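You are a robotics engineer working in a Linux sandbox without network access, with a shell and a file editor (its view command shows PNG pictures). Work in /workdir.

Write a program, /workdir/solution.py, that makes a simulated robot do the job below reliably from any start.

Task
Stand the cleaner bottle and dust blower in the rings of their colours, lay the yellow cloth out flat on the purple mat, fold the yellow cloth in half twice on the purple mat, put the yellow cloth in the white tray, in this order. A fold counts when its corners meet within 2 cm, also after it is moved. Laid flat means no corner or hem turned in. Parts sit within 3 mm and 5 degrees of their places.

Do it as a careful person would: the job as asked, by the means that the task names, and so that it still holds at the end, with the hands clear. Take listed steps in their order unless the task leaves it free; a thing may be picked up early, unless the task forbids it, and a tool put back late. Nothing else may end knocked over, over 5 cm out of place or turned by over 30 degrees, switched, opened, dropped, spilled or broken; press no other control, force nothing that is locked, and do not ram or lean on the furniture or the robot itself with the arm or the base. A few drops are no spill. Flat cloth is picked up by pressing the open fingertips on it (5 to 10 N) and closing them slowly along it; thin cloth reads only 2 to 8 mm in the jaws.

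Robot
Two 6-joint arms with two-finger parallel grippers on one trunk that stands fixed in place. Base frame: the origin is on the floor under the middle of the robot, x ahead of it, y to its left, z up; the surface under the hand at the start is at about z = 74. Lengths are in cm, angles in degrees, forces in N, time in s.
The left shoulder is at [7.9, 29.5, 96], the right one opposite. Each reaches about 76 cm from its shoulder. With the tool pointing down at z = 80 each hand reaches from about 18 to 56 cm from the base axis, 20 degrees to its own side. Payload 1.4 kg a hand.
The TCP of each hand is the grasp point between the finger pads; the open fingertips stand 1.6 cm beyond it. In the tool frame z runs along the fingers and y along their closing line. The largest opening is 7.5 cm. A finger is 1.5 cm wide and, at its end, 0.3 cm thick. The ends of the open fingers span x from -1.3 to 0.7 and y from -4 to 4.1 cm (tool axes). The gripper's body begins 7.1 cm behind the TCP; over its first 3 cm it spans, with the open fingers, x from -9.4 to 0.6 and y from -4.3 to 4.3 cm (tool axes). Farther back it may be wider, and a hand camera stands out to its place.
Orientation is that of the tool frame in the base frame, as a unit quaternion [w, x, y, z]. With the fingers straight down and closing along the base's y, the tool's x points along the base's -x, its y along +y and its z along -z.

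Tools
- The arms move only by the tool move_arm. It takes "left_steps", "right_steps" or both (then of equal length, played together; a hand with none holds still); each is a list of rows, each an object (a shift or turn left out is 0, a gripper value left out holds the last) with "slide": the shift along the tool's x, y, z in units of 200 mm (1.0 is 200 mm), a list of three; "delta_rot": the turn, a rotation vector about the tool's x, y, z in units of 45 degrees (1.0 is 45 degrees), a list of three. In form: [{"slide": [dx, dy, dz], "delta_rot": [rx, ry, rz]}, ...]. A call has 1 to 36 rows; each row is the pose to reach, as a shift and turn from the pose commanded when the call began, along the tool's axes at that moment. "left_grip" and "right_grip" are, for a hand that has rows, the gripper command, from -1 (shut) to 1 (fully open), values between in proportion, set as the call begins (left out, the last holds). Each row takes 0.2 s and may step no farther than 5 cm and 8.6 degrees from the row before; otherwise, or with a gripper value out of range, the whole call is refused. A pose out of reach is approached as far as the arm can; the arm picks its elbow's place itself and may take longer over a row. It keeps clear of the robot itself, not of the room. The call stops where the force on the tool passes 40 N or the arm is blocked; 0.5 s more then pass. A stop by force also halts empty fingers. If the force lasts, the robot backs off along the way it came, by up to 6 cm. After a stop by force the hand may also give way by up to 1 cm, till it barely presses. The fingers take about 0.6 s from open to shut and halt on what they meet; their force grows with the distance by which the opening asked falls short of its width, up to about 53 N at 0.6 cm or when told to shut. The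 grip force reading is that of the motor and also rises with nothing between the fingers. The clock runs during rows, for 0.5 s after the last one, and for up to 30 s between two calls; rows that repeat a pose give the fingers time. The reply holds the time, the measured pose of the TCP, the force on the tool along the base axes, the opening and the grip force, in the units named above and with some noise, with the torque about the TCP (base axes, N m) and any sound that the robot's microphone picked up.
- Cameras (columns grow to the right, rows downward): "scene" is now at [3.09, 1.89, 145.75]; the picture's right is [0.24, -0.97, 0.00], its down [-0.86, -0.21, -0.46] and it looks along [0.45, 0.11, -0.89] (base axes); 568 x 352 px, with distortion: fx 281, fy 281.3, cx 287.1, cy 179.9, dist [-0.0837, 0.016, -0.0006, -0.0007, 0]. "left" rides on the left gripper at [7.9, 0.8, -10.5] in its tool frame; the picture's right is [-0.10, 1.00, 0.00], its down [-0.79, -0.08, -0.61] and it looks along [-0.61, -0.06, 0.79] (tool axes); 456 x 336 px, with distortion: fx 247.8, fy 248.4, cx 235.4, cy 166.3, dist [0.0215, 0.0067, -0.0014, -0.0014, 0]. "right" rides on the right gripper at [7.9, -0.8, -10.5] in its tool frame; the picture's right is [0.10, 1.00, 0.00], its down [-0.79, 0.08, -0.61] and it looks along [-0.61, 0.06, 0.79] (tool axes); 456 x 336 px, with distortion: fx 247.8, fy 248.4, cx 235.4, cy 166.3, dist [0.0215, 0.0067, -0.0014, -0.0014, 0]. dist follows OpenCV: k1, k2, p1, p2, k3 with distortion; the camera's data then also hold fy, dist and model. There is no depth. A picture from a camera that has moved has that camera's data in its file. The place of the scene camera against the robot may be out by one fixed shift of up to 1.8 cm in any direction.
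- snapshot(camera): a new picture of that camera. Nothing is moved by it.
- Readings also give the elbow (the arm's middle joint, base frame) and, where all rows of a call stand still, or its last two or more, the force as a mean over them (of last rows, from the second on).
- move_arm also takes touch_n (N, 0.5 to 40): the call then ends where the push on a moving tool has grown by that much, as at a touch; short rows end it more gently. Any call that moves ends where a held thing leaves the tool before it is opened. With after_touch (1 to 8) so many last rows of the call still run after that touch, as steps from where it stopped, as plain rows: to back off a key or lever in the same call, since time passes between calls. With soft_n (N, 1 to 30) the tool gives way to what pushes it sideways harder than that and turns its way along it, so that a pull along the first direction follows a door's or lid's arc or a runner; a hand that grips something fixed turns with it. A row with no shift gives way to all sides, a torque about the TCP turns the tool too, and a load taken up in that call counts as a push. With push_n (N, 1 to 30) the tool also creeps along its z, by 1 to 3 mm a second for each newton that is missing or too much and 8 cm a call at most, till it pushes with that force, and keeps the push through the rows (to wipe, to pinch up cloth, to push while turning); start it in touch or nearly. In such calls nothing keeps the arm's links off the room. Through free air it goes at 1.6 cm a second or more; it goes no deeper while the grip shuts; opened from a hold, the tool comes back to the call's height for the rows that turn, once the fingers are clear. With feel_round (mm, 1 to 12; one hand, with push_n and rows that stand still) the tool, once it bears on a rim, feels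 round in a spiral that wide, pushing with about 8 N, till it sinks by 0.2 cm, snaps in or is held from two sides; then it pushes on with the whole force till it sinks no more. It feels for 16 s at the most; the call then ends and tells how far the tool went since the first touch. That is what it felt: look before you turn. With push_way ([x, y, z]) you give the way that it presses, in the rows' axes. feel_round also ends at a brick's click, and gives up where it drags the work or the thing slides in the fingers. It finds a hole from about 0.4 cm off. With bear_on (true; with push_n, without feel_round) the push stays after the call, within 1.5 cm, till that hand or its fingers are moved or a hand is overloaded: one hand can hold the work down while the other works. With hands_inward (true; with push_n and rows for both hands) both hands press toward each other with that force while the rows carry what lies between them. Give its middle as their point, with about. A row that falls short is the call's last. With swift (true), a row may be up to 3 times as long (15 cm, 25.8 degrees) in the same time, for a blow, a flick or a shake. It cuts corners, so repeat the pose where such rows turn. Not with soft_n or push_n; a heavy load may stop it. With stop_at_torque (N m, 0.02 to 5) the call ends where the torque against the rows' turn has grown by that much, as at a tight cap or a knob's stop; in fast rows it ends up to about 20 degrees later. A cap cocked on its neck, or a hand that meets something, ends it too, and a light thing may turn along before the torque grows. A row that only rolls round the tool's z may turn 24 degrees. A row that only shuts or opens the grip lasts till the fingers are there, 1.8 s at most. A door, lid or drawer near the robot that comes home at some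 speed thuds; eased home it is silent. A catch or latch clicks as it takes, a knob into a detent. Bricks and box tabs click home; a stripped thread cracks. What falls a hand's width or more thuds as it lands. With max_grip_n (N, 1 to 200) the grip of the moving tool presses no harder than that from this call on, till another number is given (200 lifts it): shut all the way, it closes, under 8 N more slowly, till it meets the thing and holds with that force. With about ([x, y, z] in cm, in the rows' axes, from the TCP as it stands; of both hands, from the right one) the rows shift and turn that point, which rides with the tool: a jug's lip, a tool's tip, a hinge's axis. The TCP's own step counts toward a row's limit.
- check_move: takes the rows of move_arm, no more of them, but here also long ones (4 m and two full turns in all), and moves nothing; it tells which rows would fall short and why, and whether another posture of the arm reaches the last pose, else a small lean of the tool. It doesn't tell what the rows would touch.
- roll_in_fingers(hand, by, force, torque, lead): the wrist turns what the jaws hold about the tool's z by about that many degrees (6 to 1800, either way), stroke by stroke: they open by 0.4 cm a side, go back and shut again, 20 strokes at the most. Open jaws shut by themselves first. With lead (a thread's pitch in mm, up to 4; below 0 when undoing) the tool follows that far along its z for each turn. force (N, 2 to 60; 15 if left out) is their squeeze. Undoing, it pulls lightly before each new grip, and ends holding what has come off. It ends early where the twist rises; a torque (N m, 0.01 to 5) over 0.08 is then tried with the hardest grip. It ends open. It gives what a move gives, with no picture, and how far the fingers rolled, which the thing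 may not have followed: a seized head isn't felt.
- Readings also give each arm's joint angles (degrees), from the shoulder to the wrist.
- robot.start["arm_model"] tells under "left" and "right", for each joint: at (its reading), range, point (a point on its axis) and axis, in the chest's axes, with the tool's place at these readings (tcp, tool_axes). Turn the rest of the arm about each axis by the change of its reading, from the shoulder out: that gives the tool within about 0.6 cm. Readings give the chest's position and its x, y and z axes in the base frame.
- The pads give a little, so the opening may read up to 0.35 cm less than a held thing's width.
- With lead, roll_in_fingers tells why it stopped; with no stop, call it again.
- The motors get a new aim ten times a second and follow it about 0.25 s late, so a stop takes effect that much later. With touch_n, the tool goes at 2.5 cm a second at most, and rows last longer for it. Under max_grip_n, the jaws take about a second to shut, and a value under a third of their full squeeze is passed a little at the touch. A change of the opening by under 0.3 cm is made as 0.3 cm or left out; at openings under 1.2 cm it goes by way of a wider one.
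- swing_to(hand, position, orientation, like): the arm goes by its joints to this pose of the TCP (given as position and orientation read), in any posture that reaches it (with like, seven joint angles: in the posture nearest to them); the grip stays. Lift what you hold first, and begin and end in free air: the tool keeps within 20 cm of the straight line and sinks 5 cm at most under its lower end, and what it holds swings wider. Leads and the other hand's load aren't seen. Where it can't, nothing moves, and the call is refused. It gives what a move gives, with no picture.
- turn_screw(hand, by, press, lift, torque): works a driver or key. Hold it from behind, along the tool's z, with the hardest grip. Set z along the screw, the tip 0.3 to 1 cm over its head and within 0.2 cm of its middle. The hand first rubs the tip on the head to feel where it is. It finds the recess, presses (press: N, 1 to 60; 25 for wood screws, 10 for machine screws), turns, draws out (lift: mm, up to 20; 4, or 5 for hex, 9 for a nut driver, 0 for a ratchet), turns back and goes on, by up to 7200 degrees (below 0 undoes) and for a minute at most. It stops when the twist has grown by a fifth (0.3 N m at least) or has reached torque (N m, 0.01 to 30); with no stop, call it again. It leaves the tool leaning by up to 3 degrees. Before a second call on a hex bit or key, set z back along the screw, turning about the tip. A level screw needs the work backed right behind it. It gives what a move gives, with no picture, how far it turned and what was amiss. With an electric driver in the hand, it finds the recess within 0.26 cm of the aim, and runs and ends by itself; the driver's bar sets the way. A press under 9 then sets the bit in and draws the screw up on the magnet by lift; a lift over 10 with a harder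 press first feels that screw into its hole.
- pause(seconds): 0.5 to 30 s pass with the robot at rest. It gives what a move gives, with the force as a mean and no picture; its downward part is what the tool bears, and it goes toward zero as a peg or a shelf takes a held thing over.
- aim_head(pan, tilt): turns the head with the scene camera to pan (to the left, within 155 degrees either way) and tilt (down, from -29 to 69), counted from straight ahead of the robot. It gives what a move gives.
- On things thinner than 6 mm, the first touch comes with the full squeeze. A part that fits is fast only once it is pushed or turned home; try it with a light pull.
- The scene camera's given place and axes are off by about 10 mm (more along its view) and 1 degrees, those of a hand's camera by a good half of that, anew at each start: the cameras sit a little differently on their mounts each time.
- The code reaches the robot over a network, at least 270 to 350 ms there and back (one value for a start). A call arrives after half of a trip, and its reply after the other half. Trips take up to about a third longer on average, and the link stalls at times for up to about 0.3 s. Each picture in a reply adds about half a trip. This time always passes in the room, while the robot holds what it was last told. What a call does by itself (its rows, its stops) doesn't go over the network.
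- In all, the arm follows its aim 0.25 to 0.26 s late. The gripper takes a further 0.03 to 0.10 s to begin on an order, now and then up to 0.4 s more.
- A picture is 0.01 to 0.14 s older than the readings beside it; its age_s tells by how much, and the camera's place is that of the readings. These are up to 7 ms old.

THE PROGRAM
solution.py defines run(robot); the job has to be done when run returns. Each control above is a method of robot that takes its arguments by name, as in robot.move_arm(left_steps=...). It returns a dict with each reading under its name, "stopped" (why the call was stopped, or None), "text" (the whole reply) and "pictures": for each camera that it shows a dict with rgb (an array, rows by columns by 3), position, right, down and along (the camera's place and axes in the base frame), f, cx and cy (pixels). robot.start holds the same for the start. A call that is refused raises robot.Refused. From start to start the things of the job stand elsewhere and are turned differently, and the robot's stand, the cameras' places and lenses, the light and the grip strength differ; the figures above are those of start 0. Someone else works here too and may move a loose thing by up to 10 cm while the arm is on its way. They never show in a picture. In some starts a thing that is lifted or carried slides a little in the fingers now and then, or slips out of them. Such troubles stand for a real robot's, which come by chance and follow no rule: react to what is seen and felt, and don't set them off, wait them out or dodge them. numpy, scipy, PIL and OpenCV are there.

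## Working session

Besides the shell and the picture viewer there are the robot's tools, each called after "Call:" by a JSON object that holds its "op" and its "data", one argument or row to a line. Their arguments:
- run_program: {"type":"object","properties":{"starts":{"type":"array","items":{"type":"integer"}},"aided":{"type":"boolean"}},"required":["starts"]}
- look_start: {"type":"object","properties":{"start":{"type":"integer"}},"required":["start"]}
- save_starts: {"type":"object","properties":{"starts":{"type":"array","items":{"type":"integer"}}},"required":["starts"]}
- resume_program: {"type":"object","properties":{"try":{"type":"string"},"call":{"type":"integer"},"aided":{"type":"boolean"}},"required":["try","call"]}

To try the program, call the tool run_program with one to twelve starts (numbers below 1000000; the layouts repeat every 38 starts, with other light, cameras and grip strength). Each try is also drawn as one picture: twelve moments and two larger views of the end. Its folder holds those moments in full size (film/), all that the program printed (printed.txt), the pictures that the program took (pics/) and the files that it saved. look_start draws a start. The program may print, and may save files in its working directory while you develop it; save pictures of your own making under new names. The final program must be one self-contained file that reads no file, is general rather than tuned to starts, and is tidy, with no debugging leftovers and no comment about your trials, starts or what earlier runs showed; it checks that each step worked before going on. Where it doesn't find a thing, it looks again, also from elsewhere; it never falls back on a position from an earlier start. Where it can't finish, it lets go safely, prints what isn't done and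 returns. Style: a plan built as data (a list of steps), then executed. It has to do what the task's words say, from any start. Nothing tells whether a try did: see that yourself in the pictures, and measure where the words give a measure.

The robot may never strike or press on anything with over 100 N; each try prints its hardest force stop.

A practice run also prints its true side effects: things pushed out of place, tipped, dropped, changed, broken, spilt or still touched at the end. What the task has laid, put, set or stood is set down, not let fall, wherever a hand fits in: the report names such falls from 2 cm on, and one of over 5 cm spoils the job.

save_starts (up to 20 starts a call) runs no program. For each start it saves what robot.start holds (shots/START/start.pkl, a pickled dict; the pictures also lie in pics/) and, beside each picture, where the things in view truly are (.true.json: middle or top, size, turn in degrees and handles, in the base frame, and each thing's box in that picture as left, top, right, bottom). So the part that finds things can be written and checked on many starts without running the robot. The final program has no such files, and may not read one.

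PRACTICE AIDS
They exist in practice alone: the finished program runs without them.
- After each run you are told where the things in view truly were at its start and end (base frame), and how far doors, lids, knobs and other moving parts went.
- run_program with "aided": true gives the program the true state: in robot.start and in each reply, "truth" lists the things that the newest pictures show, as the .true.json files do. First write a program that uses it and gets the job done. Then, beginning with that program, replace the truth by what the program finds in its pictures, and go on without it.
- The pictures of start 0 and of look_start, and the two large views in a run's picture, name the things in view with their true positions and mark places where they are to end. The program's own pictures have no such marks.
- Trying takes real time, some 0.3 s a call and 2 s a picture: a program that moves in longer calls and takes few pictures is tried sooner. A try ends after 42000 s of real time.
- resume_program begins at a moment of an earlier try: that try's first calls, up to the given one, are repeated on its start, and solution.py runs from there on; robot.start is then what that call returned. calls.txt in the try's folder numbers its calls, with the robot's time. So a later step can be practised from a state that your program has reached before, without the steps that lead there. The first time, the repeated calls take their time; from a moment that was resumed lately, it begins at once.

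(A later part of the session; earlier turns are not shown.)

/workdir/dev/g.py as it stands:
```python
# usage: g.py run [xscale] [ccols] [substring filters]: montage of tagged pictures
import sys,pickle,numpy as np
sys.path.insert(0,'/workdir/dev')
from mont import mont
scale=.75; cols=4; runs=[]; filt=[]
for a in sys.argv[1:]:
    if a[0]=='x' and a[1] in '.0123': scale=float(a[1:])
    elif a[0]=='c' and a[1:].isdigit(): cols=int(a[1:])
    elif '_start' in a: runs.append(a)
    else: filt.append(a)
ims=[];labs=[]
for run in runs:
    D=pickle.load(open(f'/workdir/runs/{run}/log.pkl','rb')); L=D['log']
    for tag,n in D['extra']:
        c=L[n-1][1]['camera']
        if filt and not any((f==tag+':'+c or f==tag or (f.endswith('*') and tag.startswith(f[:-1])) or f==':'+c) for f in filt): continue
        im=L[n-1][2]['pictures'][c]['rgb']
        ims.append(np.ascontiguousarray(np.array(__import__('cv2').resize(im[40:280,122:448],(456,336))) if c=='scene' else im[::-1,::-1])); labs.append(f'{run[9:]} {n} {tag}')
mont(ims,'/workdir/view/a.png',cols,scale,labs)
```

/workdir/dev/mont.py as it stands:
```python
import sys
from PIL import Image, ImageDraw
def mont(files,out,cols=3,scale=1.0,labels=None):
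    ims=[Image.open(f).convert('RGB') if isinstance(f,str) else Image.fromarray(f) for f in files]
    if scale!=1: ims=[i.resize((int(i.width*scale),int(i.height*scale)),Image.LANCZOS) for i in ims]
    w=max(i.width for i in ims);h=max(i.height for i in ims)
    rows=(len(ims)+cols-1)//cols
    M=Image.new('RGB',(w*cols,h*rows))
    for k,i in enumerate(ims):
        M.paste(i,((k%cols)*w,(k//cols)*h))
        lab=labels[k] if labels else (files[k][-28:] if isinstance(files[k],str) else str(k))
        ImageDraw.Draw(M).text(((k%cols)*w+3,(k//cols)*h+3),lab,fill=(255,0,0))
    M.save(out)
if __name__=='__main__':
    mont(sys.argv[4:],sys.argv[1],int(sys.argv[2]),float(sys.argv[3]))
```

Call:
{"op": "run_program", "data": {
  "starts": [1,3,2,27,12,5,8,9,17,34,13,21],
  "aided": true
}}

```text
start 1: the program ran to its end; ended at 654 s after 263 calls; force stops 0; side effects: none; picture: runs/089_start1/film.png
truly, at the start (base frame, cm): blue screen cleaner bottle middle [46.8, 6.0, 81.2], turned 112.0 degrees; red dust blower middle [38.6, 17.0, 80.4], turned -73.0 degrees; yellow cloth middle [43.0, -30.8, 75.8], its own corners [[37.9, -27.2, 74.1], [36.4, -37.6, 74.4], [53.3, -30.5, 74.1], [43.7, -23.0, 74.1]], 26% lying open; purple mat top [49.6, -1.4, 74.0], turned -90.0 degrees; white tray top [31.8, 36.9, 74.4], turned -90.0 degrees; white tray middle [35.6, 36.9, 75.8], turned -90.0 degrees; red-taped hard disk middle [32.6, 64.8, 79.6], turned -90.0 degrees; disk holder middle [32.6, 64.8, 75.6], turned -90.0 degrees; hard disk middle [32.6, 78.2, 80.4], turned -90.0 degrees; blue hold-down bar middle [32.6, 84.8, 86.1], turned -90.0 degrees; disk dock middle [32.6, 84.8, 80.7], turned -90.0 degrees
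truly, at the end (base frame, cm): blue screen cleaner bottle middle [48.2, 41.9, 81.6], turned 149.0 degrees; red dust blower middle [47.9, 32.0, 80.8], turned -49.0 degrees; yellow cloth middle [47.0, 0.5, 74.2], its own corners [[64.8, -16.7, 74.7], [61.5, 16.7, 75.0], [29.5, 17.8, 74.9], [29.5, -17.5, 74.1]], 98% lying open; purple mat top [49.6, -1.4, 74.0], turned -90.0 degrees; white tray top [31.8, 36.9, 74.4], turned -90.0 degrees; white tray middle [35.6, 36.9, 75.8], turned -90.0 degrees; red-taped hard disk middle [32.6, 64.8, 79.6], turned -90.0 degrees; disk holder middle [32.6, 64.8, 75.6], turned -90.0 degrees
Stopped: the yellow cloth does not lie flat. Not done: lay the yellow cloth flat on the mat; fold the yellow cloth in half; fold the yellow cloth in half again; put the yellow cloth in the tray.

start 3: the program ran to its end; ended at 701 s after 273 calls; force stops 0; side effects: none; picture: runs/089_start3/film.png
truly, at the start (base frame, cm): blue screen cleaner bottle middle [47.9, 4.4, 81.2], turned 11.0 degrees; red dust blower middle [39.9, 13.2, 80.4], turned -119.0 degrees; yellow cloth middle [41.8, -27.1, 75.7], its own corners [[37.3, -22.7, 74.1], [34.2, -32.4, 74.1], [46.9, -29.4, 74.5], [43.5, -18.8, 74.1]], 26% lying open; purple mat top [49.6, 3.6, 74.0], turned -90.0 degrees; white tray top [31.8, 41.9, 74.4], turned -90.0 degrees; white tray middle [35.6, 41.9, 75.8], turned -90.0 degrees
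truly, at the end (base frame, cm): blue screen cleaner bottle middle [48.1, 47.0, 81.6], turned 50.0 degrees; red dust blower middle [48.1, 37.0, 80.8], turned -84.0 degrees; yellow cloth middle [46.3, 0.3, 74.2], its own corners [[28.0, 17.7, 74.5], [28.8, -17.8, 74.1], [64.4, -17.3, 74.1], [63.4, 16.4, 74.1]], 100% lying open; purple mat top [49.6, 3.6, 74.0], turned -90.0 degrees; white tray top [31.8, 41.9, 74.4], turned -90.0 degrees; white tray middle [35.6, 41.9, 75.8], turned -90.0 degrees; red-taped hard disk middle [32.6, 69.8, 79.6], turned -90.0 degrees; disk holder middle [32.6, 69.8, 75.6], turned -90.0 degrees
Stopped: the yellow cloth does not lie flat. Not done: lay the yellow cloth flat on the mat; fold the yellow cloth in half; fold the yellow cloth in half again; put the yellow cloth in the tray.

start 2: the program ran to its end; ended at 689 s after 276 calls; force stops 0; side effects: none; picture: runs/089_start2/film.png
truly, at the start (base frame, cm): blue screen cleaner bottle middle [45.7, 18.4, 81.2], turned -124.0 degrees; red dust blower middle [41.2, 10.5, 80.4], turned -105.0 degrees; yellow cloth middle [36.3, -31.6, 75.8], its own corners [[31.9, -27.4, 74.1], [27.0, -36.3, 75.2], [46.6, -33.2, 74.1], [37.3, -23.3, 74.1]], 25% lying open; purple mat top [49.6, 8.6, 74.0], turned -90.0 degrees; white tray top [31.8, 46.9, 74.4], turned -90.0 degrees; white tray middle [35.6, 46.9, 75.8], turned -90.0 degrees; red-taped hard disk middle [32.6, 74.8, 79.6], turned -90.0 degrees; disk holder middle [32.6, 74.8, 75.6], turned -90.0 degrees
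truly, at the end (base frame, cm): blue screen cleaner bottle middle [48.1, 52.0, 81.6], turned -21.0 degrees; red dust blower middle [48.1, 41.7, 80.8], turned -61.0 degrees; yellow cloth middle [42.2, 3.7, 74.5], its own corners [[57.8, 18.1, 74.6], [53.8, -12.6, 74.1], [46.8, -11.1, 74.1], [40.5, 21.0, 74.1]], 60% lying open; purple mat top [49.6, 8.6, 74.0], turned -90.0 degrees; white tray top [31.8, 46.9, 74.4], turned -90.0 degrees; white tray middle [35.6, 46.9, 75.8], turned -90.0 degrees; disk holder middle [32.6, 74.8, 75.6], turned -90.0 degrees
Stopped: the yellow cloth does not lie flat. Not done: lay the yellow cloth flat on the mat; fold the yellow cloth in half; fold the yellow cloth in half again; put the yellow cloth in the tray.

start 27: the program ran to its end; ended at 797 s after 318 calls; force stops 0; side effects: none; picture: runs/089_start27/film.png
truly, at the start (base frame, cm): blue screen cleaner bottle middle [44.3, -2.3, 81.2], turned 140.0 degrees; red dust blower middle [59.8, -0.9, 80.4], turned 164.0 degrees; yellow cloth middle [48.4, -41.1, 75.7], its own corners [[43.8, -37.1, 74.1], [41.4, -48.6, 74.2], [58.0, -40.8, 74.1], [48.2, -34.5, 74.1]], 27% lying open; purple mat top [54.6, -6.4, 74.0], turned -90.0 degrees; white tray top [36.8, 31.9, 74.4], turned -90.0 degrees; red-taped hard disk middle [37.6, 59.8, 79.6], turned -90.0 degrees; white tray middle [40.6, 31.9, 75.8], turned -90.0 degrees; disk holder middle [37.6, 59.8, 75.6], turned -90.0 degrees; hard disk middle [37.6, 73.2, 80.4], turned -90.0 degrees; blue hold-down bar middle [37.6, 79.8, 86.1], turned -90.0 degrees; disk dock middle [37.6, 79.8, 80.7], turned -90.0 degrees
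truly, at the end (base frame, cm): blue screen cleaner bottle middle [53.1, 36.9, 81.6], turned -170.0 degrees; red dust blower middle [53.0, 27.1, 80.8], turned -172.0 degrees; yellow cloth middle [47.2, -4.0, 74.3], its own corners [[64.2, 12.5, 74.1], [64.1, -21.4, 74.1], [35.5, -21.2, 74.1], [29.8, 13.0, 75.1]], 89% lying open; purple mat top [54.6, -6.4, 74.0], turned -90.0 degrees; white tray top [36.8, 31.9, 74.4], turned -90.0 degrees; red-taped hard disk middle [37.6, 59.8, 79.6], turned -90.0 degrees; white tray middle [40.6, 31.9, 75.8], turned -90.0 degrees; disk holder middle [37.6, 59.8, 75.6], turned -90.0 degrees
Stopped: the yellow cloth does not lie flat. Not done: lay the yellow cloth flat on the mat; fold the yellow cloth in half; fold the yellow cloth in half again; put the yellow cloth in the tray.

start 12: the program ran to its end; ended at 350 s after 206 calls; force stops 0; side effects: none; picture: runs/089_start12/film.png
truly, at the start (base frame, cm): blue screen cleaner bottle middle [56.1, 5.6, 81.2], turned -9.0 degrees; red dust blower middle [31.3, 10.8, 80.4], turned -28.0 degrees; yellow cloth middle [50.2, -32.2, 75.8], its own corners [[45.2, -29.0, 74.1], [43.9, -39.7, 74.2], [57.2, -31.7, 74.1], [50.3, -22.8, 74.2]], 27% lying open; purple mat top [54.6, 3.6, 74.0], turned -90.0 degrees; white tray top [36.8, 41.9, 74.4], turned -90.0 degrees; white tray middle [40.6, 41.9, 75.8], turned -90.0 degrees
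truly, at the end (base frame, cm): blue screen cleaner bottle middle [52.9, 46.8, 81.6], turned 39.0 degrees; red dust blower middle [68.2, 27.9, 76.3], turned -77.0 degrees; yellow cloth middle [50.2, -32.2, 75.8], its own corners [[45.2, -29.0, 74.1], [43.9, -39.7, 74.2], [57.2, -31.7, 74.1], [50.3, -22.8, 74.2]], 27% lying open; purple mat top [54.6, 3.6, 74.0], turned -90.0 degrees; white tray top [36.8, 41.9, 74.4], turned -90.0 degrees; white tray middle [40.6, 41.9, 75.8], turned -90.0 degrees; red-taped hard disk middle [37.6, 69.8, 79.6], turned -90.0 degrees; disk holder middle [37.6, 69.8, 75.6], turned -90.0 degrees
Stopped: the dust blower does not stand in its ring. Not done: stand the dust blower in the red ring; lay the yellow cloth flat on the mat; fold the yellow cloth in half; fold the yellow cloth in half again; put the yellow cloth in the tray.

start 5: the program ran to its end; ended at 676 s after 281 calls; force stops 0; side effects: none; picture: runs/089_start5/film.png
truly, at the start (base frame, cm): blue screen cleaner bottle middle [48.3, 19.9, 81.2], turned -175.0 degrees; red dust blower middle [52.3, 8.8, 80.4], turned -170.0 degrees; yellow cloth middle [49.4, -29.5, 75.9], its own corners [[48.5, -23.5, 74.1], [39.0, -29.7, 74.3], [54.5, -33.4, 74.1], [53.4, -23.1, 75.4]], 24% lying open; purple mat top [59.6, 3.6, 74.0], turned -90.0 degrees; white tray top [41.8, 41.9, 74.4], turned -90.0 degrees; white tray middle [45.6, 41.9, 75.8], turned -90.0 degrees; red-taped hard disk middle [42.6, 69.8, 79.6], turned -90.0 degrees; disk holder middle [42.6, 69.8, 75.6], turned -90.0 degrees; hard disk middle [42.6, 83.2, 80.4], turned -90.0 degrees
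truly, at the end (base frame, cm): blue screen cleaner bottle middle [58.2, 47.0, 81.6], turned -140.0 degrees; red dust blower middle [58.2, 36.8, 80.8], turned -137.0 degrees; yellow cloth middle [46.0, 1.1, 74.6], its own corners [[54.0, 11.5, 76.9], [30.0, 17.1, 74.9], [32.0, -15.4, 74.1], [65.0, -13.7, 75.3]], 74% lying open; purple mat top [59.6, 3.6, 74.0], turned -90.0 degrees; white tray top [41.8, 41.9, 74.4], turned -90.0 degrees; white tray middle [45.6, 41.9, 75.8], turned -90.0 degrees; red-taped hard disk middle [42.6, 69.8, 79.6], turned -90.0 degrees; disk holder middle [42.6, 69.8, 75.6], turned -90.0 degrees
Stopped: the yellow cloth does not lie flat. Not done: lay the yellow cloth flat on the mat; fold the yellow cloth in half; fold the yellow cloth in half again; put the yellow cloth in the tray.

start 8: the program ran to its end; ended at 949 s after 410 calls; force stops 0; side effects: none; picture: runs/089_start8/film.png
truly, at the start (base frame, cm): blue screen cleaner bottle middle [37.3, 6.0, 81.2], turned -162.0 degrees; red dust blower middle [41.3, 19.5, 80.4], turned -7.0 degrees; yellow cloth middle [39.0, -26.7, 75.8], its own corners [[33.2, -24.3, 74.1], [33.0, -34.9, 74.1], [47.1, -24.6, 74.1], [37.1, -18.3, 74.4]], 30% lying open; purple mat top [54.6, 8.6, 74.0], turned -90.0 degrees; white tray top [36.8, 46.9, 74.4], turned -90.0 degrees; white tray middle [40.6, 46.9, 75.8], turned -90.0 degrees
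truly, at the end (base frame, cm): blue screen cleaner bottle middle [53.0, 51.8, 81.6], turned -101.0 degrees; red dust blower middle [53.1, 42.0, 80.8], turned 23.0 degrees; yellow cloth middle [37.9, 46.4, 74.9], its own corners [[30.9, 38.7, 76.9], [31.3, 37.4, 76.3], [30.1, 37.0, 75.1], [30.6, 37.6, 74.5]], 26% lying open; purple mat top [54.6, 8.6, 74.0], turned -90.0 degrees; white tray top [36.8, 46.9, 74.4], turned -90.0 degrees; white tray middle [40.6, 46.9, 75.8], turned -90.0 degrees; red-taped hard disk middle [37.6, 74.8, 79.6], turned -90.0 degrees

start 9: the program ran to its end; ended at 590 s after 269 calls; force stops 0; side effects: none; picture: runs/089_start9/film.png
truly, at the start (base frame, cm): blue screen cleaner bottle middle [41.1, 13.7, 81.2], turned -42.0 degrees; red dust blower middle [38.4, 1.0, 80.4], turned -60.0 degrees; yellow cloth middle [43.7, -37.0, 76.0], its own corners [[39.2, -33.6, 74.1], [36.5, -43.1, 74.1], [51.5, -36.6, 74.1], [42.5, -29.6, 76.3]], 24% lying open; purple mat top [49.6, 3.6, 74.0], turned -90.0 degrees; white tray top [31.8, 41.9, 74.4], turned -90.0 degrees; white tray middle [35.6, 41.9, 75.8], turned -90.0 degrees; red-taped hard disk middle [32.6, 69.8, 79.6], turned -90.0 degrees; disk holder middle [32.6, 69.8, 75.6], turned -90.0 degrees; hard disk middle [32.6, 83.2, 80.4], turned -90.0 degrees
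truly, at the end (base frame, cm): blue screen cleaner bottle middle [48.0, 46.9, 81.6], turned 8.0 degrees; red dust blower middle [48.2, 36.9, 80.8], turned 20.0 degrees; yellow cloth middle [32.2, 41.7, 74.8], its own corners [[23.8, 33.8, 74.5], [23.6, 33.1, 74.8], [23.4, 32.9, 75.0], [23.7, 33.5, 75.1]], 26% lying open; purple mat top [49.6, 3.6, 74.0], turned -90.0 degrees; white tray top [31.8, 41.9, 74.4], turned -90.0 degrees; white tray middle [35.6, 41.9, 75.8], turned -90.0 degrees; red-taped hard disk middle [32.6, 69.8, 79.6], turned -90.0 degrees; disk holder middle [32.6, 69.8, 75.6], turned -90.0 degrees

start 17: the program ran to its end; ended at 699 s after 283 calls; force stops 0; side effects: none; picture: runs/089_start17/film.png
truly, at the start (base frame, cm): blue screen cleaner bottle middle [48.7, -5.1, 81.2], turned -162.0 degrees; red dust blower middle [48.8, 9.2, 80.4], turned 52.0 degrees; yellow cloth middle [52.7, -32.6, 75.7], its own corners [[50.0, -27.2, 74.1], [43.7, -36.0, 74.3], [59.5, -34.9, 74.1], [55.4, -25.3, 74.1]], 26% lying open; purple mat top [54.6, 3.6, 74.0], turned -90.0 degrees; white tray top [36.8, 41.9, 74.4], turned -90.0 degrees; white tray middle [40.6, 41.9, 75.8], turned -90.0 degrees; red-taped hard disk middle [37.6, 69.8, 79.6], turned -90.0 degrees; disk holder middle [37.6, 69.8, 75.6], turned -90.0 degrees; hard disk middle [37.6, 83.2, 80.4], turned -90.0 degrees
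truly, at the end (base frame, cm): blue screen cleaner bottle middle [53.0, 47.0, 81.6], turned -99.0 degrees; red dust blower middle [53.1, 36.8, 80.8], turned 82.0 degrees; yellow cloth middle [45.5, 0.8, 74.3], its own corners [[62.6, -15.7, 74.8], [61.0, 19.4, 74.1], [32.6, 17.5, 74.4], [31.6, -17.9, 74.1]], 90% lying open; purple mat top [54.6, 3.6, 74.0], turned -90.0 degrees; white tray top [36.8, 41.9, 74.4], turned -90.0 degrees; white tray middle [40.6, 41.9, 75.8], turned -90.0 degrees; red-taped hard disk middle [37.6, 69.8, 79.6], turned -90.0 degrees; disk holder middle [37.6, 69.8, 75.6], turned -90.0 degrees
Stopped: the yellow cloth does not lie flat. Not done: lay the yellow cloth flat on the mat; fold the yellow cloth in half; fold the yellow cloth in half again; put the yellow cloth in the tray.

start 34: the program ran to its end; ended at 857 s after 345 calls; force stops 0; side effects: none; picture: runs/089_start34/film.png
truly, at the start (base frame, cm): blue screen cleaner bottle middle [40.5, 5.3, 81.2], turned 10.0 degrees; red dust blower middle [51.0, -4.6, 80.4], turned -152.0 degrees; yellow cloth middle [43.6, -36.0, 75.8], its own corners [[37.7, -33.3, 74.1], [38.3, -43.9, 74.2], [51.7, -34.0, 74.1], [43.3, -26.7, 74.1]], 27% lying open; purple mat top [54.6, -1.4, 74.0], turned -90.0 degrees; white tray top [36.8, 36.9, 74.4], turned -90.0 degrees; white tray middle [40.6, 36.9, 75.8], turned -90.0 degrees; red-taped hard disk middle [37.6, 64.8, 79.6], turned -90.0 degrees; disk holder middle [37.6, 64.8, 75.6], turned -90.0 degrees; hard disk middle [37.6, 78.2, 80.4], turned -90.0 degrees; blue hold-down bar middle [37.6, 84.8, 86.1], turned -90.0 degrees
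truly, at the end (base frame, cm): blue screen cleaner bottle middle [53.1, 42.0, 81.6], turned 60.0 degrees; red dust blower middle [53.1, 31.8, 80.8], turned -98.0 degrees; yellow cloth middle [37.0, 35.4, 74.8], its own corners [[29.0, 26.4, 74.6], [29.1, 26.8, 74.5], [28.8, 27.2, 75.4], [28.9, 26.6, 74.8]], 26% lying open; purple mat top [54.6, -1.4, 74.0], turned -90.0 degrees; white tray top [36.8, 36.9, 74.4], turned -90.0 degrees; white tray middle [40.6, 36.9, 75.8], turned -90.0 degrees; red-taped hard disk middle [37.6, 64.8, 79.6], turned -90.0 degrees; disk holder middle [37.6, 64.8, 75.6], turned -90.0 degrees

start 13: the program ran to its end; ended at 867 s after 337 calls; force stops 0; side effects: none; picture: runs/089_start13/film.png
truly, at the start (base frame, cm): blue screen cleaner bottle middle [42.1, 4.7, 81.2], turned -74.0 degrees; red dust blower middle [52.4, 14.5, 80.4], turned 80.0 degrees; yellow cloth middle [39.1, -29.8, 75.9], its own corners [[33.8, -26.7, 74.1], [32.7, -36.9, 74.1], [44.0, -30.2, 74.1], [38.2, -20.1, 74.1]], 26% lying open; purple mat top [54.6, 8.6, 74.0], turned -90.0 degrees; white tray top [36.8, 46.9, 74.4], turned -90.0 degrees; white tray middle [40.6, 46.9, 75.8], turned -90.0 degrees
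truly, at the end (base frame, cm): blue screen cleaner bottle middle [53.2, 51.9, 81.6], turned -13.0 degrees; red dust blower middle [53.1, 41.8, 80.8], turned 143.0 degrees; yellow cloth middle [46.5, 4.4, 74.2], its own corners [[64.2, -13.1, 74.4], [29.3, -13.4, 74.2], [28.5, 22.2, 74.5], [62.8, 20.2, 75.2]], 98% lying open; purple mat top [54.6, 8.6, 74.0], turned -90.0 degrees; white tray top [36.8, 46.9, 74.4], turned -90.0 degrees; white tray middle [40.6, 46.9, 75.8], turned -90.0 degrees
Stopped: the yellow cloth does not lie flat. Not done: lay the yellow cloth flat on the mat; fold the yellow cloth in half; fold the yellow cloth in half again; put the yellow cloth in the tray.

start 21: the program ran to its end; ended at 753 s after 303 calls; force stops 0; side effects: none; picture: runs/089_start21/film.png
truly, at the start (base frame, cm): blue screen cleaner bottle middle [41.0, 13.5, 81.2], turned -9.0 degrees; red dust blower middle [52.7, 16.5, 80.4], turned 133.0 degrees; yellow cloth middle [47.1, -31.4, 75.6], its own corners [[43.0, -27.0, 74.1], [39.8, -37.8, 74.1], [54.7, -30.5, 74.1], [50.8, -23.4, 74.2]], 24% lying open; purple mat top [59.6, 3.6, 74.0], turned -90.0 degrees; white tray top [41.8, 41.9, 74.4], turned -90.0 degrees; white tray middle [45.6, 41.9, 75.8], turned -90.0 degrees
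truly, at the end (base frame, cm): blue screen cleaner bottle middle [58.0, 46.9, 81.6], turned 35.0 degrees; red dust blower middle [58.1, 36.9, 80.8], turned 158.0 degrees; yellow cloth middle [44.7, -1.3, 74.3], its own corners [[31.1, 17.9, 74.1], [38.0, -15.5, 74.5], [59.8, -21.0, 74.1], [63.1, 14.3, 74.1]], 86% lying open; purple mat top [59.6, 3.6, 74.0], turned -90.0 degrees; white tray top [41.8, 41.9, 74.4], turned -90.0 degrees; white tray middle [45.6, 41.9, 75.8], turned -90.0 degrees; red-taped hard disk middle [42.6, 69.8, 79.6], turned -90.0 degrees; disk holder middle [42.6, 69.8, 75.6], turned -90.0 degrees
Stopped: the yellow cloth does not lie flat. Not done: lay the yellow cloth flat on the mat; fold the yellow cloth in half; fold the yellow cloth in half again; put the yellow cloth in the tray.
```

```bash
cd /workdir; for s in 9 34 8; do echo "#### $s"; grep -v "^\[[0-9]*\]   <\|saved\|  hems \|margin" runs/089_start$s/dbg.txt | cut -c1-170; done
```

```text
#### 9
[62] == stood cleaner bottle t=100
[84] == stood dust blower t=136
[86]    flat? False share 0.24 sides [21.  13.  25.9 12.4] ragged 2.5 blunt 2.3 mid [ 46.8 -39. ] yaw -21
[86] -- open_out (0) t=139
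[94]    pinched right [ 38.9 -31.7] yaw -52 lean 8 gap 0.42
[94] -- trail () t=154
[109]    pinched right [41.8 -2.8] yaw 82 lean 8 gap 0.26
[109] -- trail () t=195
[120]    pinched left [ 30.1 -10.1] yaw -69 lean 8 gap 0.88
[120] -- lay_forward (27.93) t=228
[127]    flat? False share 0.87 sides [33.1 31.  31.9 35.6] ragged 2.8 blunt 1.7 mid [50.   1.8] yaw -10
[135]    pinched left [40.3 15.3] yaw -105 lean 8 gap 0.20 right [35.7 -7.8] yaw 85 lean 8 gap 0.22
[135] -- lay_backward (25.00) t=270
[148]    flat? False share 0.99 sides [36.3 35.5 34.  35.2] ragged 1.0 blunt 1.1 mid [46.1  0.3] yaw -0
[156]    pinched left [32.8 12.1] yaw -96 lean 8 gap 0.24 right [ 32.  -11.8] yaw 90 lean 8 gap 0.22
[156] -- lay_backward (24.94) t=335
[169]    flat? True share 0.99 sides [36.1 35.5 34.3 35.2] ragged 0.8 blunt 0.9 mid [46.4  0.4] yaw -1
[169] == FLAT t=369 t=369 open 0.98 top 1.3 (28.5 16.7 0.3) (63.9 17.3 0.4) (64.0 -17.4 0.7) (28.3 -17.3 0.1) sides [35.4 34.7 35.7 34. ]
[169] -- fold_once () t=369
[170]    lying flat sides [36.1 35.5 34.3 35.2] ragged 0.8 blunt 0.8 mid [46.4  0.4] yaw -1
[178]    pinched left [46.5 16.5] yaw -91 lean 8 gap 0.22 right [ 46.2 -15.8] yaw 89 lean 8 gap 0.24
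[179]    held left gap 0.22 +[15.6 37.4] -[16.5 38. ] right gap 0.24 +[36.7 14.6] -[36.9 15.8]
[186]    lying folded sides [17.6 35.3 18.  36.5] ragged 0.7 blunt 1.1 mid [41.7  4.3] yaw 48
[186] == rough1 max 2.01  L 1.46 (-0.9 -1.1 0.3) R 2.01 (-1.8 0.8 0.0)
[188]    misses L 1.20 R -0.65
[206]    lying folded sides [17.9 35.4 17.5 36.2] ragged 0.6 blunt 0.9 mid [41.6  4.4] yaw 47
[206] == rough1 max 1.51  L 0.90 (0.1 -0.8 0.4) R 1.51 (1.5 -0.3 0.2)
[208]    misses L 0.25 R -0.60
[226]    lying folded sides [17.8 35.5 17.5 36. ] ragged 0.4 blunt 0.7 mid [41.6  4.4] yaw 47
[226] == rough1 max 0.79  L 0.79 (0.3 -0.7 0.3) R 0.75 (0.7 -0.2 0.2)
[228]    misses L -0.15 R -0.05
[230]    lying folded sides [17.8 35.5 17.5 36. ] ragged 0.4 blunt 0.7 mid [41.6  4.4] yaw 47
[230] == FOLD1 max 0.79  L 0.79 (0.3 -0.7 0.3) R 0.75 (0.7 -0.2 0.2)
[230] -- fold_twice () t=499
[231]    lying folded sides [17.8 35.5 17.5 36. ] ragged 0.5 blunt 0.7 mid [41.6  4.4] yaw 47
[238]    layers right gap 0.46
[245]    layers left gap 0.22
[246]    held left gap 0.22 +[22.4 22.9] -[23.  22.5] right gap 0.46 +[16.1 16.4] -[16.1 16.1]
[253]    lying folded twice sides [17.2 17.7 18.3 18.1] ragged 0.6 blunt 0.9 mid [47.4  1.6] yaw 144
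[253] == FOLD2 max 1.63 (-0.0 -0.1 0.7) (-0.3 -0.6 0.5) (0.1 -0.3 0.3) (0.2 0.9 0.1)
[253] -- draw_into_tray () t=554
[254]    lying folded twice sides [17.2 17.7 18.3 18.1] ragged 0.6 blunt 0.9 mid [47.4  1.6] yaw 144
[262]    scooped gap 0.33 tips in 3.3 h 0.7
[269] == TRAY True max 1.10 (0.2 0.0 1.1) (-0.5 -0.1 1.0) (-0.2 -0.1 0.8) (0.5 0.1 0.5) t=590
[269] == END t=590
#### 34
[62] == stood cleaner bottle t=108
[93] == stood dust blower t=162
[95]    flat? False share 0.27 sides [20.2 12.9 26.7 13. ] ragged 4.2 blunt 2.2 mid [ 45.3 -37.7] yaw -11
[95] -- open_out (0) t=166
[103]    pinched right [ 55.6 -34.8] yaw 16 lean 8 gap 0.24
[103] -- trail () t=188
[118]    pinched right [38.6 -8.5] yaw -64 lean 8 gap 0.26
[118] -- trail () t=231
[129]    pinched left [ 32.2 -14.4] yaw -74 lean 16 gap 0.20
[129] -- lay_forward (27.03) t=265
[136]    flat? False share 0.88 sides [32.6 30.1 32.3 35.7] ragged 3.4 blunt 1.8 mid [49.3  0.5] yaw 11
[144]    pinched left [35.3 10.5] yaw -91 lean 8 gap 0.22 right [ 39.5 -12.8] yaw 103 lean 8 gap 0.22
[144] -- lay_backward (25.00) t=313
[157]    flat? False share 0.93 sides [34.8 35.4 31.4 35.5] ragged 1.1 blunt 1.1 mid [48.1 -1.1] yaw -7
[165]    pinched left [36.7 10.6] yaw -95 lean 8 gap 0.08 right [ 32.6 -12.6] yaw 80 lean 8 gap 0.22
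[165] -- lay_backward (24.96) t=375
[178]    flat? False share 0.41 sides [36.6 20.4 38.7  8.1] ragged 2.3 blunt 2.1 mid [ 47.3 -12.4] yaw -14
[178] -- open_out (1) t=416
[186]    pinched right [ 60.4 -19.9] yaw -47 lean 31 gap 0.32
[186] -- trail () t=437
[201]    pinched right [ 33.7 -12. ] yaw 67 lean 8 gap 0.18
[201] -- trail () t=474
[211]    pinched left [ 41.3 -16.4] yaw -104 lean 38 gap 0.76
[211] -- lay_forward (24.44) t=507
[218]    flat? False share 0.79 sides [30.5 29.8 32.1 33.9] ragged 2.4 blunt 1.6 mid [48.4  0.7] yaw -5
[228]    pinched left [36.9 16.6] yaw -49 lean 8 gap 0.24 right [ 34.7 -12.8] yaw 54 lean 8 gap 0.28
[228] -- lay_forward (29.58) t=556
[235]    flat? False share 0.83 sides [31.8 30.7 31.3 35.9] ragged 2.2 blunt 1.1 mid [49.9 -1. ] yaw -2
[243]    pinched left [38.5 10.5] yaw -97 lean 8 gap 0.24 right [ 37.7 -13.1] yaw 92 lean 8 gap 0.22
[243] -- lay_backward (25.10) t=603
[256]    flat? True share 1.00 sides [35.1 34.7 35.8 35.7] ragged 0.4 blunt 0.6 mid [46.3 -0.2] yaw -1
[256] == FLAT t=639 t=639 open 0.99 top 1.1 (64.8 15.7 0.6) (29.3 17.5 0.3) (28.2 -18.1 0.1) (62.9 -18.6 1.1) sides [35.5 35.6 34.7 34.3]
[256] -- fold_once () t=639
[257]    lying flat sides [35.1 34.7 35.7 35.7] ragged 0.4 blunt 0.6 mid [46.3 -0.2] yaw -1
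[265]    pinched left [46.6 15.9] yaw -92 lean 8 gap 0.22 right [ 46.  -16.3] yaw 88 lean 8 gap 0.20
[266]    held left gap 0.22 +[15.8 36.5] -[16.6 37.5] right gap 0.20 +[37.6 15.5] -[37.5 15.9]
[273]    lying folded sides [17.9 35.3 18.2 36.4] ragged 0.8 blunt 1.2 mid [41.1  4.4] yaw 50
[273] == rough1 max 1.06  L 0.86 (0.9 0.1 0.0) R 1.06 (-1.1 0.0 0.0)
[275]    misses L 1.98 R 1.37
[288]    lying folded sides [17.2 35.4 17.8 36.3] ragged 0.7 blunt 1.1 mid [41.7  5.1] yaw 50
[288] == rough1 max 0.71  L 0.71 (0.7 -0.1 0.1) R 0.32 (0.1 -0.1 0.3)
[290]    misses L -0.10 R 0.45
[302]    lying folded sides [17.4 35.6 17.8 36.3] ragged 0.9 blunt 1.3 mid [41.8  5.1] yaw 51
[302] == rough1 max 0.78  L 0.70 (0.6 -0.3 0.2) R 0.78 (0.7 -0.2 0.3)
[304]    misses L -0.30 R 0.05
[306]    lying folded sides [17.4 35.6 17.8 36.4] ragged 0.8 blunt 1.3 mid [41.8  5.1] yaw 51
[306] == FOLD1 max 0.78  L 0.70 (0.6 -0.3 0.2) R 0.78 (0.7 -0.2 0.3)
[306] -- fold_twice () t=756
[307]    lying folded sides [17.4 35.6 17.8 36.4] ragged 0.8 blunt 1.3 mid [41.8  5.1] yaw 51
[314]    layers right gap 0.64
[321]    layers left gap 0.7
[322]    held left gap 0.70 +[22.8 22.1] -[22.  22.2] right gap 0.64 +[16.4 16.2] -[16.1 15.7]
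[329]    lying folded twice sides [16.4 17.8 18.7 18. ] ragged 0.6 blunt 0.8 mid [48.1 -1.6] yaw 142
[329] == FOLD2 max 1.14 (-0.2 0.1 0.8) (-0.0 -0.3 0.2) (0.1 0.7 0.1) (0.1 -0.5 0.1)
[329] -- draw_into_tray () t=815
[330]    lying folded twice sides [16.4 17.8 18.6 18. ] ragged 0.5 blunt 0.8 mid [48.1 -1.6] yaw 142
[338]    scooped gap 0.5 tips in 3.2 h 0.6
[345] == TRAY True max 1.15 (0.3 0.4 1.4) (-0.2 -0.0 0.8) (-0.3 -0.2 0.6) (0.1 -0.1 0.5) t=856
[345] == END t=856
#### 8
[73] == stood cleaner bottle t=118
[95] == stood dust blower t=155
[97]    flat? False share 0.30 sides [27.2 12.4 23.1 15.3] ragged 3.2 blunt 2.8 mid [ 42.7 -30. ] yaw 11
[97] -- open_out (0) t=159
[105]    pinched right [ 32.5 -26. ] yaw -26 lean 8 gap 0.30
[105] -- trail () t=178
[120]    pinched right [45.4 -2.2] yaw 93 lean 8 gap 0.26
[120] -- trail () t=219
[130]    pinched left [28.2 -8.1] yaw -59 lean 8 gap 0.32
[130] -- lay_forward (32.05) t=254
[137]    flat? False share 0.58 sides [30.3 32.1 18.4 29.4] ragged 2.2 blunt 1.5 mid [56.7  6. ] yaw -27
[137] -- open_out (1) t=277
[152]    pinched right [41.   2.6] yaw 4 lean 8 gap 0.27
[152] -- trail () t=310
[167]    pinched right [35.2 -6.9] yaw -71 lean 8 gap 0.21
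[167] -- trail () t=351
[177]    pinched left [ 38.1 -13.6] yaw -72 lean 8 gap 0.26
[177] -- lay_forward (23.41) t=386
[184]    flat? False share 0.51 sides [19.9 33.3 24.1 26.5] ragged 2.6 blunt 2.6 mid [57.   1.8] yaw 9
[184] -- open_out (2) t=409
[192]    pinched right [48.3  2. ] yaw 13 lean 24 gap 0.26
[192] -- trail () t=429
[207]    pinched right [41.2 -3. ] yaw 77 lean 8 gap 0.24
[207] -- trail () t=465
[218]    pinched left [ 29.2 -11.7] yaw -57 lean 8 gap 0.29
[218] -- lay_forward (28.65) t=498
[225]    flat? False share 0.73 sides [33.9 33.3 23.1 32.3] ragged 1.6 blunt 2.1 mid [53.   4.5] yaw -15
[241]   !! SETBACK the fingers came up empty pinch<g<lay_by_tips<spread
[241] -- put_down () t=552
[250]    flat? False share 0.65 sides [24.2 32.1 25.7 31.6] ragged 2.9 blunt 2.3 mid [51.4  4.8] yaw -26
[260]    STOPPED stopped in row 2 (right hand): the held thing left the tool; the commanded pose is now the measured one
[268]    pinched left [50.4 19.6] yaw -80 lean 8 gap 0.29 right [37.  -3.1] yaw 14 lean 8 gap 0.27
[268] -- lay_forward (26.62) t=612
[275]    flat? False share 0.82 sides [31.2 34.5 29.3 34.7] ragged 1.4 blunt 2.1 mid [51.1  3.5] yaw -7
[283]    pinched left [41.6 15.3] yaw -106 lean 8 gap 0.20 right [38.3 -6.1] yaw 84 lean 16 gap 0.21
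[283] -- lay_backward (23.19) t=658
[296]    flat? True share 0.99 sides [35.  34.6 35.7 35.6] ragged 0.8 blunt 1.2 mid [46.2  0.2] yaw 1
[296] == FLAT t=693 t=693 open 0.97 top 2.0 (29.5 -13.3 2.0) (64.0 -13.0 0.1) (63.8 21.5 0.7) (29.2 20.9 1.4) sides [34.6 34.5 34.6 34.2]
[296] -- fold_once () t=693
[297]    lying flat sides [35.  34.6 35.7 35.6] ragged 0.8 blunt 1.2 mid [46.2  0.2] yaw 1
[305]    pinched left [45.9 16.3] yaw -90 lean 8 gap 0.23 right [ 46.5 -15.9] yaw 90 lean 8 gap 0.23
[306]    held left gap 0.23 +[37.1 16.3] -[36.7 15. ] right gap 0.23 +[15.8 37.2] -[15.7 36.2]
[313]    lying folded sides [17.6 35.9 17.9 35.2] ragged 1.6 blunt 1.9 mid [41.7 -0.2] yaw 52
[313] == rough1 max 2.80  L 2.80 (1.9 0.9 1.9) R 2.34 (-2.1 0.8 0.5)
[315]    misses L -0.75 R 1.30
[330]    lying folded sides [17.2 36.  18.3 35. ] ragged 1.4 blunt 2.0 mid [42.1 -0. ] yaw 55
[330] == rough1 max 2.62  L 2.62 (1.7 -0.1 2.0) R 0.71 (-0.3 0.4 0.5)
[332]    misses L -1.10 R 0.25
[347]    lying folded sides [17.4 36.  17.9 35.3] ragged 0.9 blunt 1.3 mid [42. -0.] yaw 55
[347] == rough1 max 2.20  L 2.20 (1.3 0.5 1.7) R 0.70 (-0.0 0.4 0.6)
[349]    misses L -0.25 R -0.20
[367]    lying folded sides [17.4 36.  17.9 35.4] ragged 0.9 blunt 1.3 mid [42.  -0.1] yaw 55
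[367] == rough1 max 2.20  L 2.20 (1.3 0.5 1.7) R 0.72 (-0.3 0.3 0.6)
[369]    misses L -0.25 R -0.15
[371]    lying folded sides [17.4 36.  17.9 35.4] ragged 0.9 blunt 1.3 mid [42.  -0.1] yaw 55
[371] == FOLD1 max 2.20  L 2.20 (1.3 0.5 1.7) R 0.72 (-0.3 0.3 0.6)
[371] -- fold_twice () t=851
[372]    lying folded sides [17.4 36.  17.9 35.3] ragged 0.9 blunt 1.3 mid [42.  -0.1] yaw 55
[379]    layers right gap 0.55
[386]    layers left gap 0.26
[387]    held left gap 0.26 +[22.6 21.3] -[21.  20.9] right gap 0.55 +[15.8 15.7] -[15.8 15.7]
[394]    lying folded twice sides [17.1 17.8 18.  18.7] ragged 0.7 blunt 0.7 mid [47.2 -2.7] yaw 143
[394] == FOLD2 max 3.08 (-0.1 -0.1 2.6) (0.2 -0.6 1.9) (-1.0 -0.7 0.6) (0.9 1.4 0.1)
[394] -- draw_into_tray () t=907
[395]    lying folded twice sides [17.  17.8 18.1 18.7] ragged 0.7 blunt 0.7 mid [47.2 -2.7] yaw 143
[403]    scooped gap 0.34 tips in 3.2 h 0.5
[410] == TRAY True max 2.66 (0.9 0.4 2.9) (0.1 -0.6 2.3) (-0.9 0.1 1.1) (-0.1 0.1 0.5) t=948
[410] == END t=948
```

```bash
cd /workdir && python dev/g.py 089_start1 089_start3 089_start2 089_start27 089_start5 089_start17 089_start13 089_start21 x.5 c8 survey_bench
```

```text
(no output)
```

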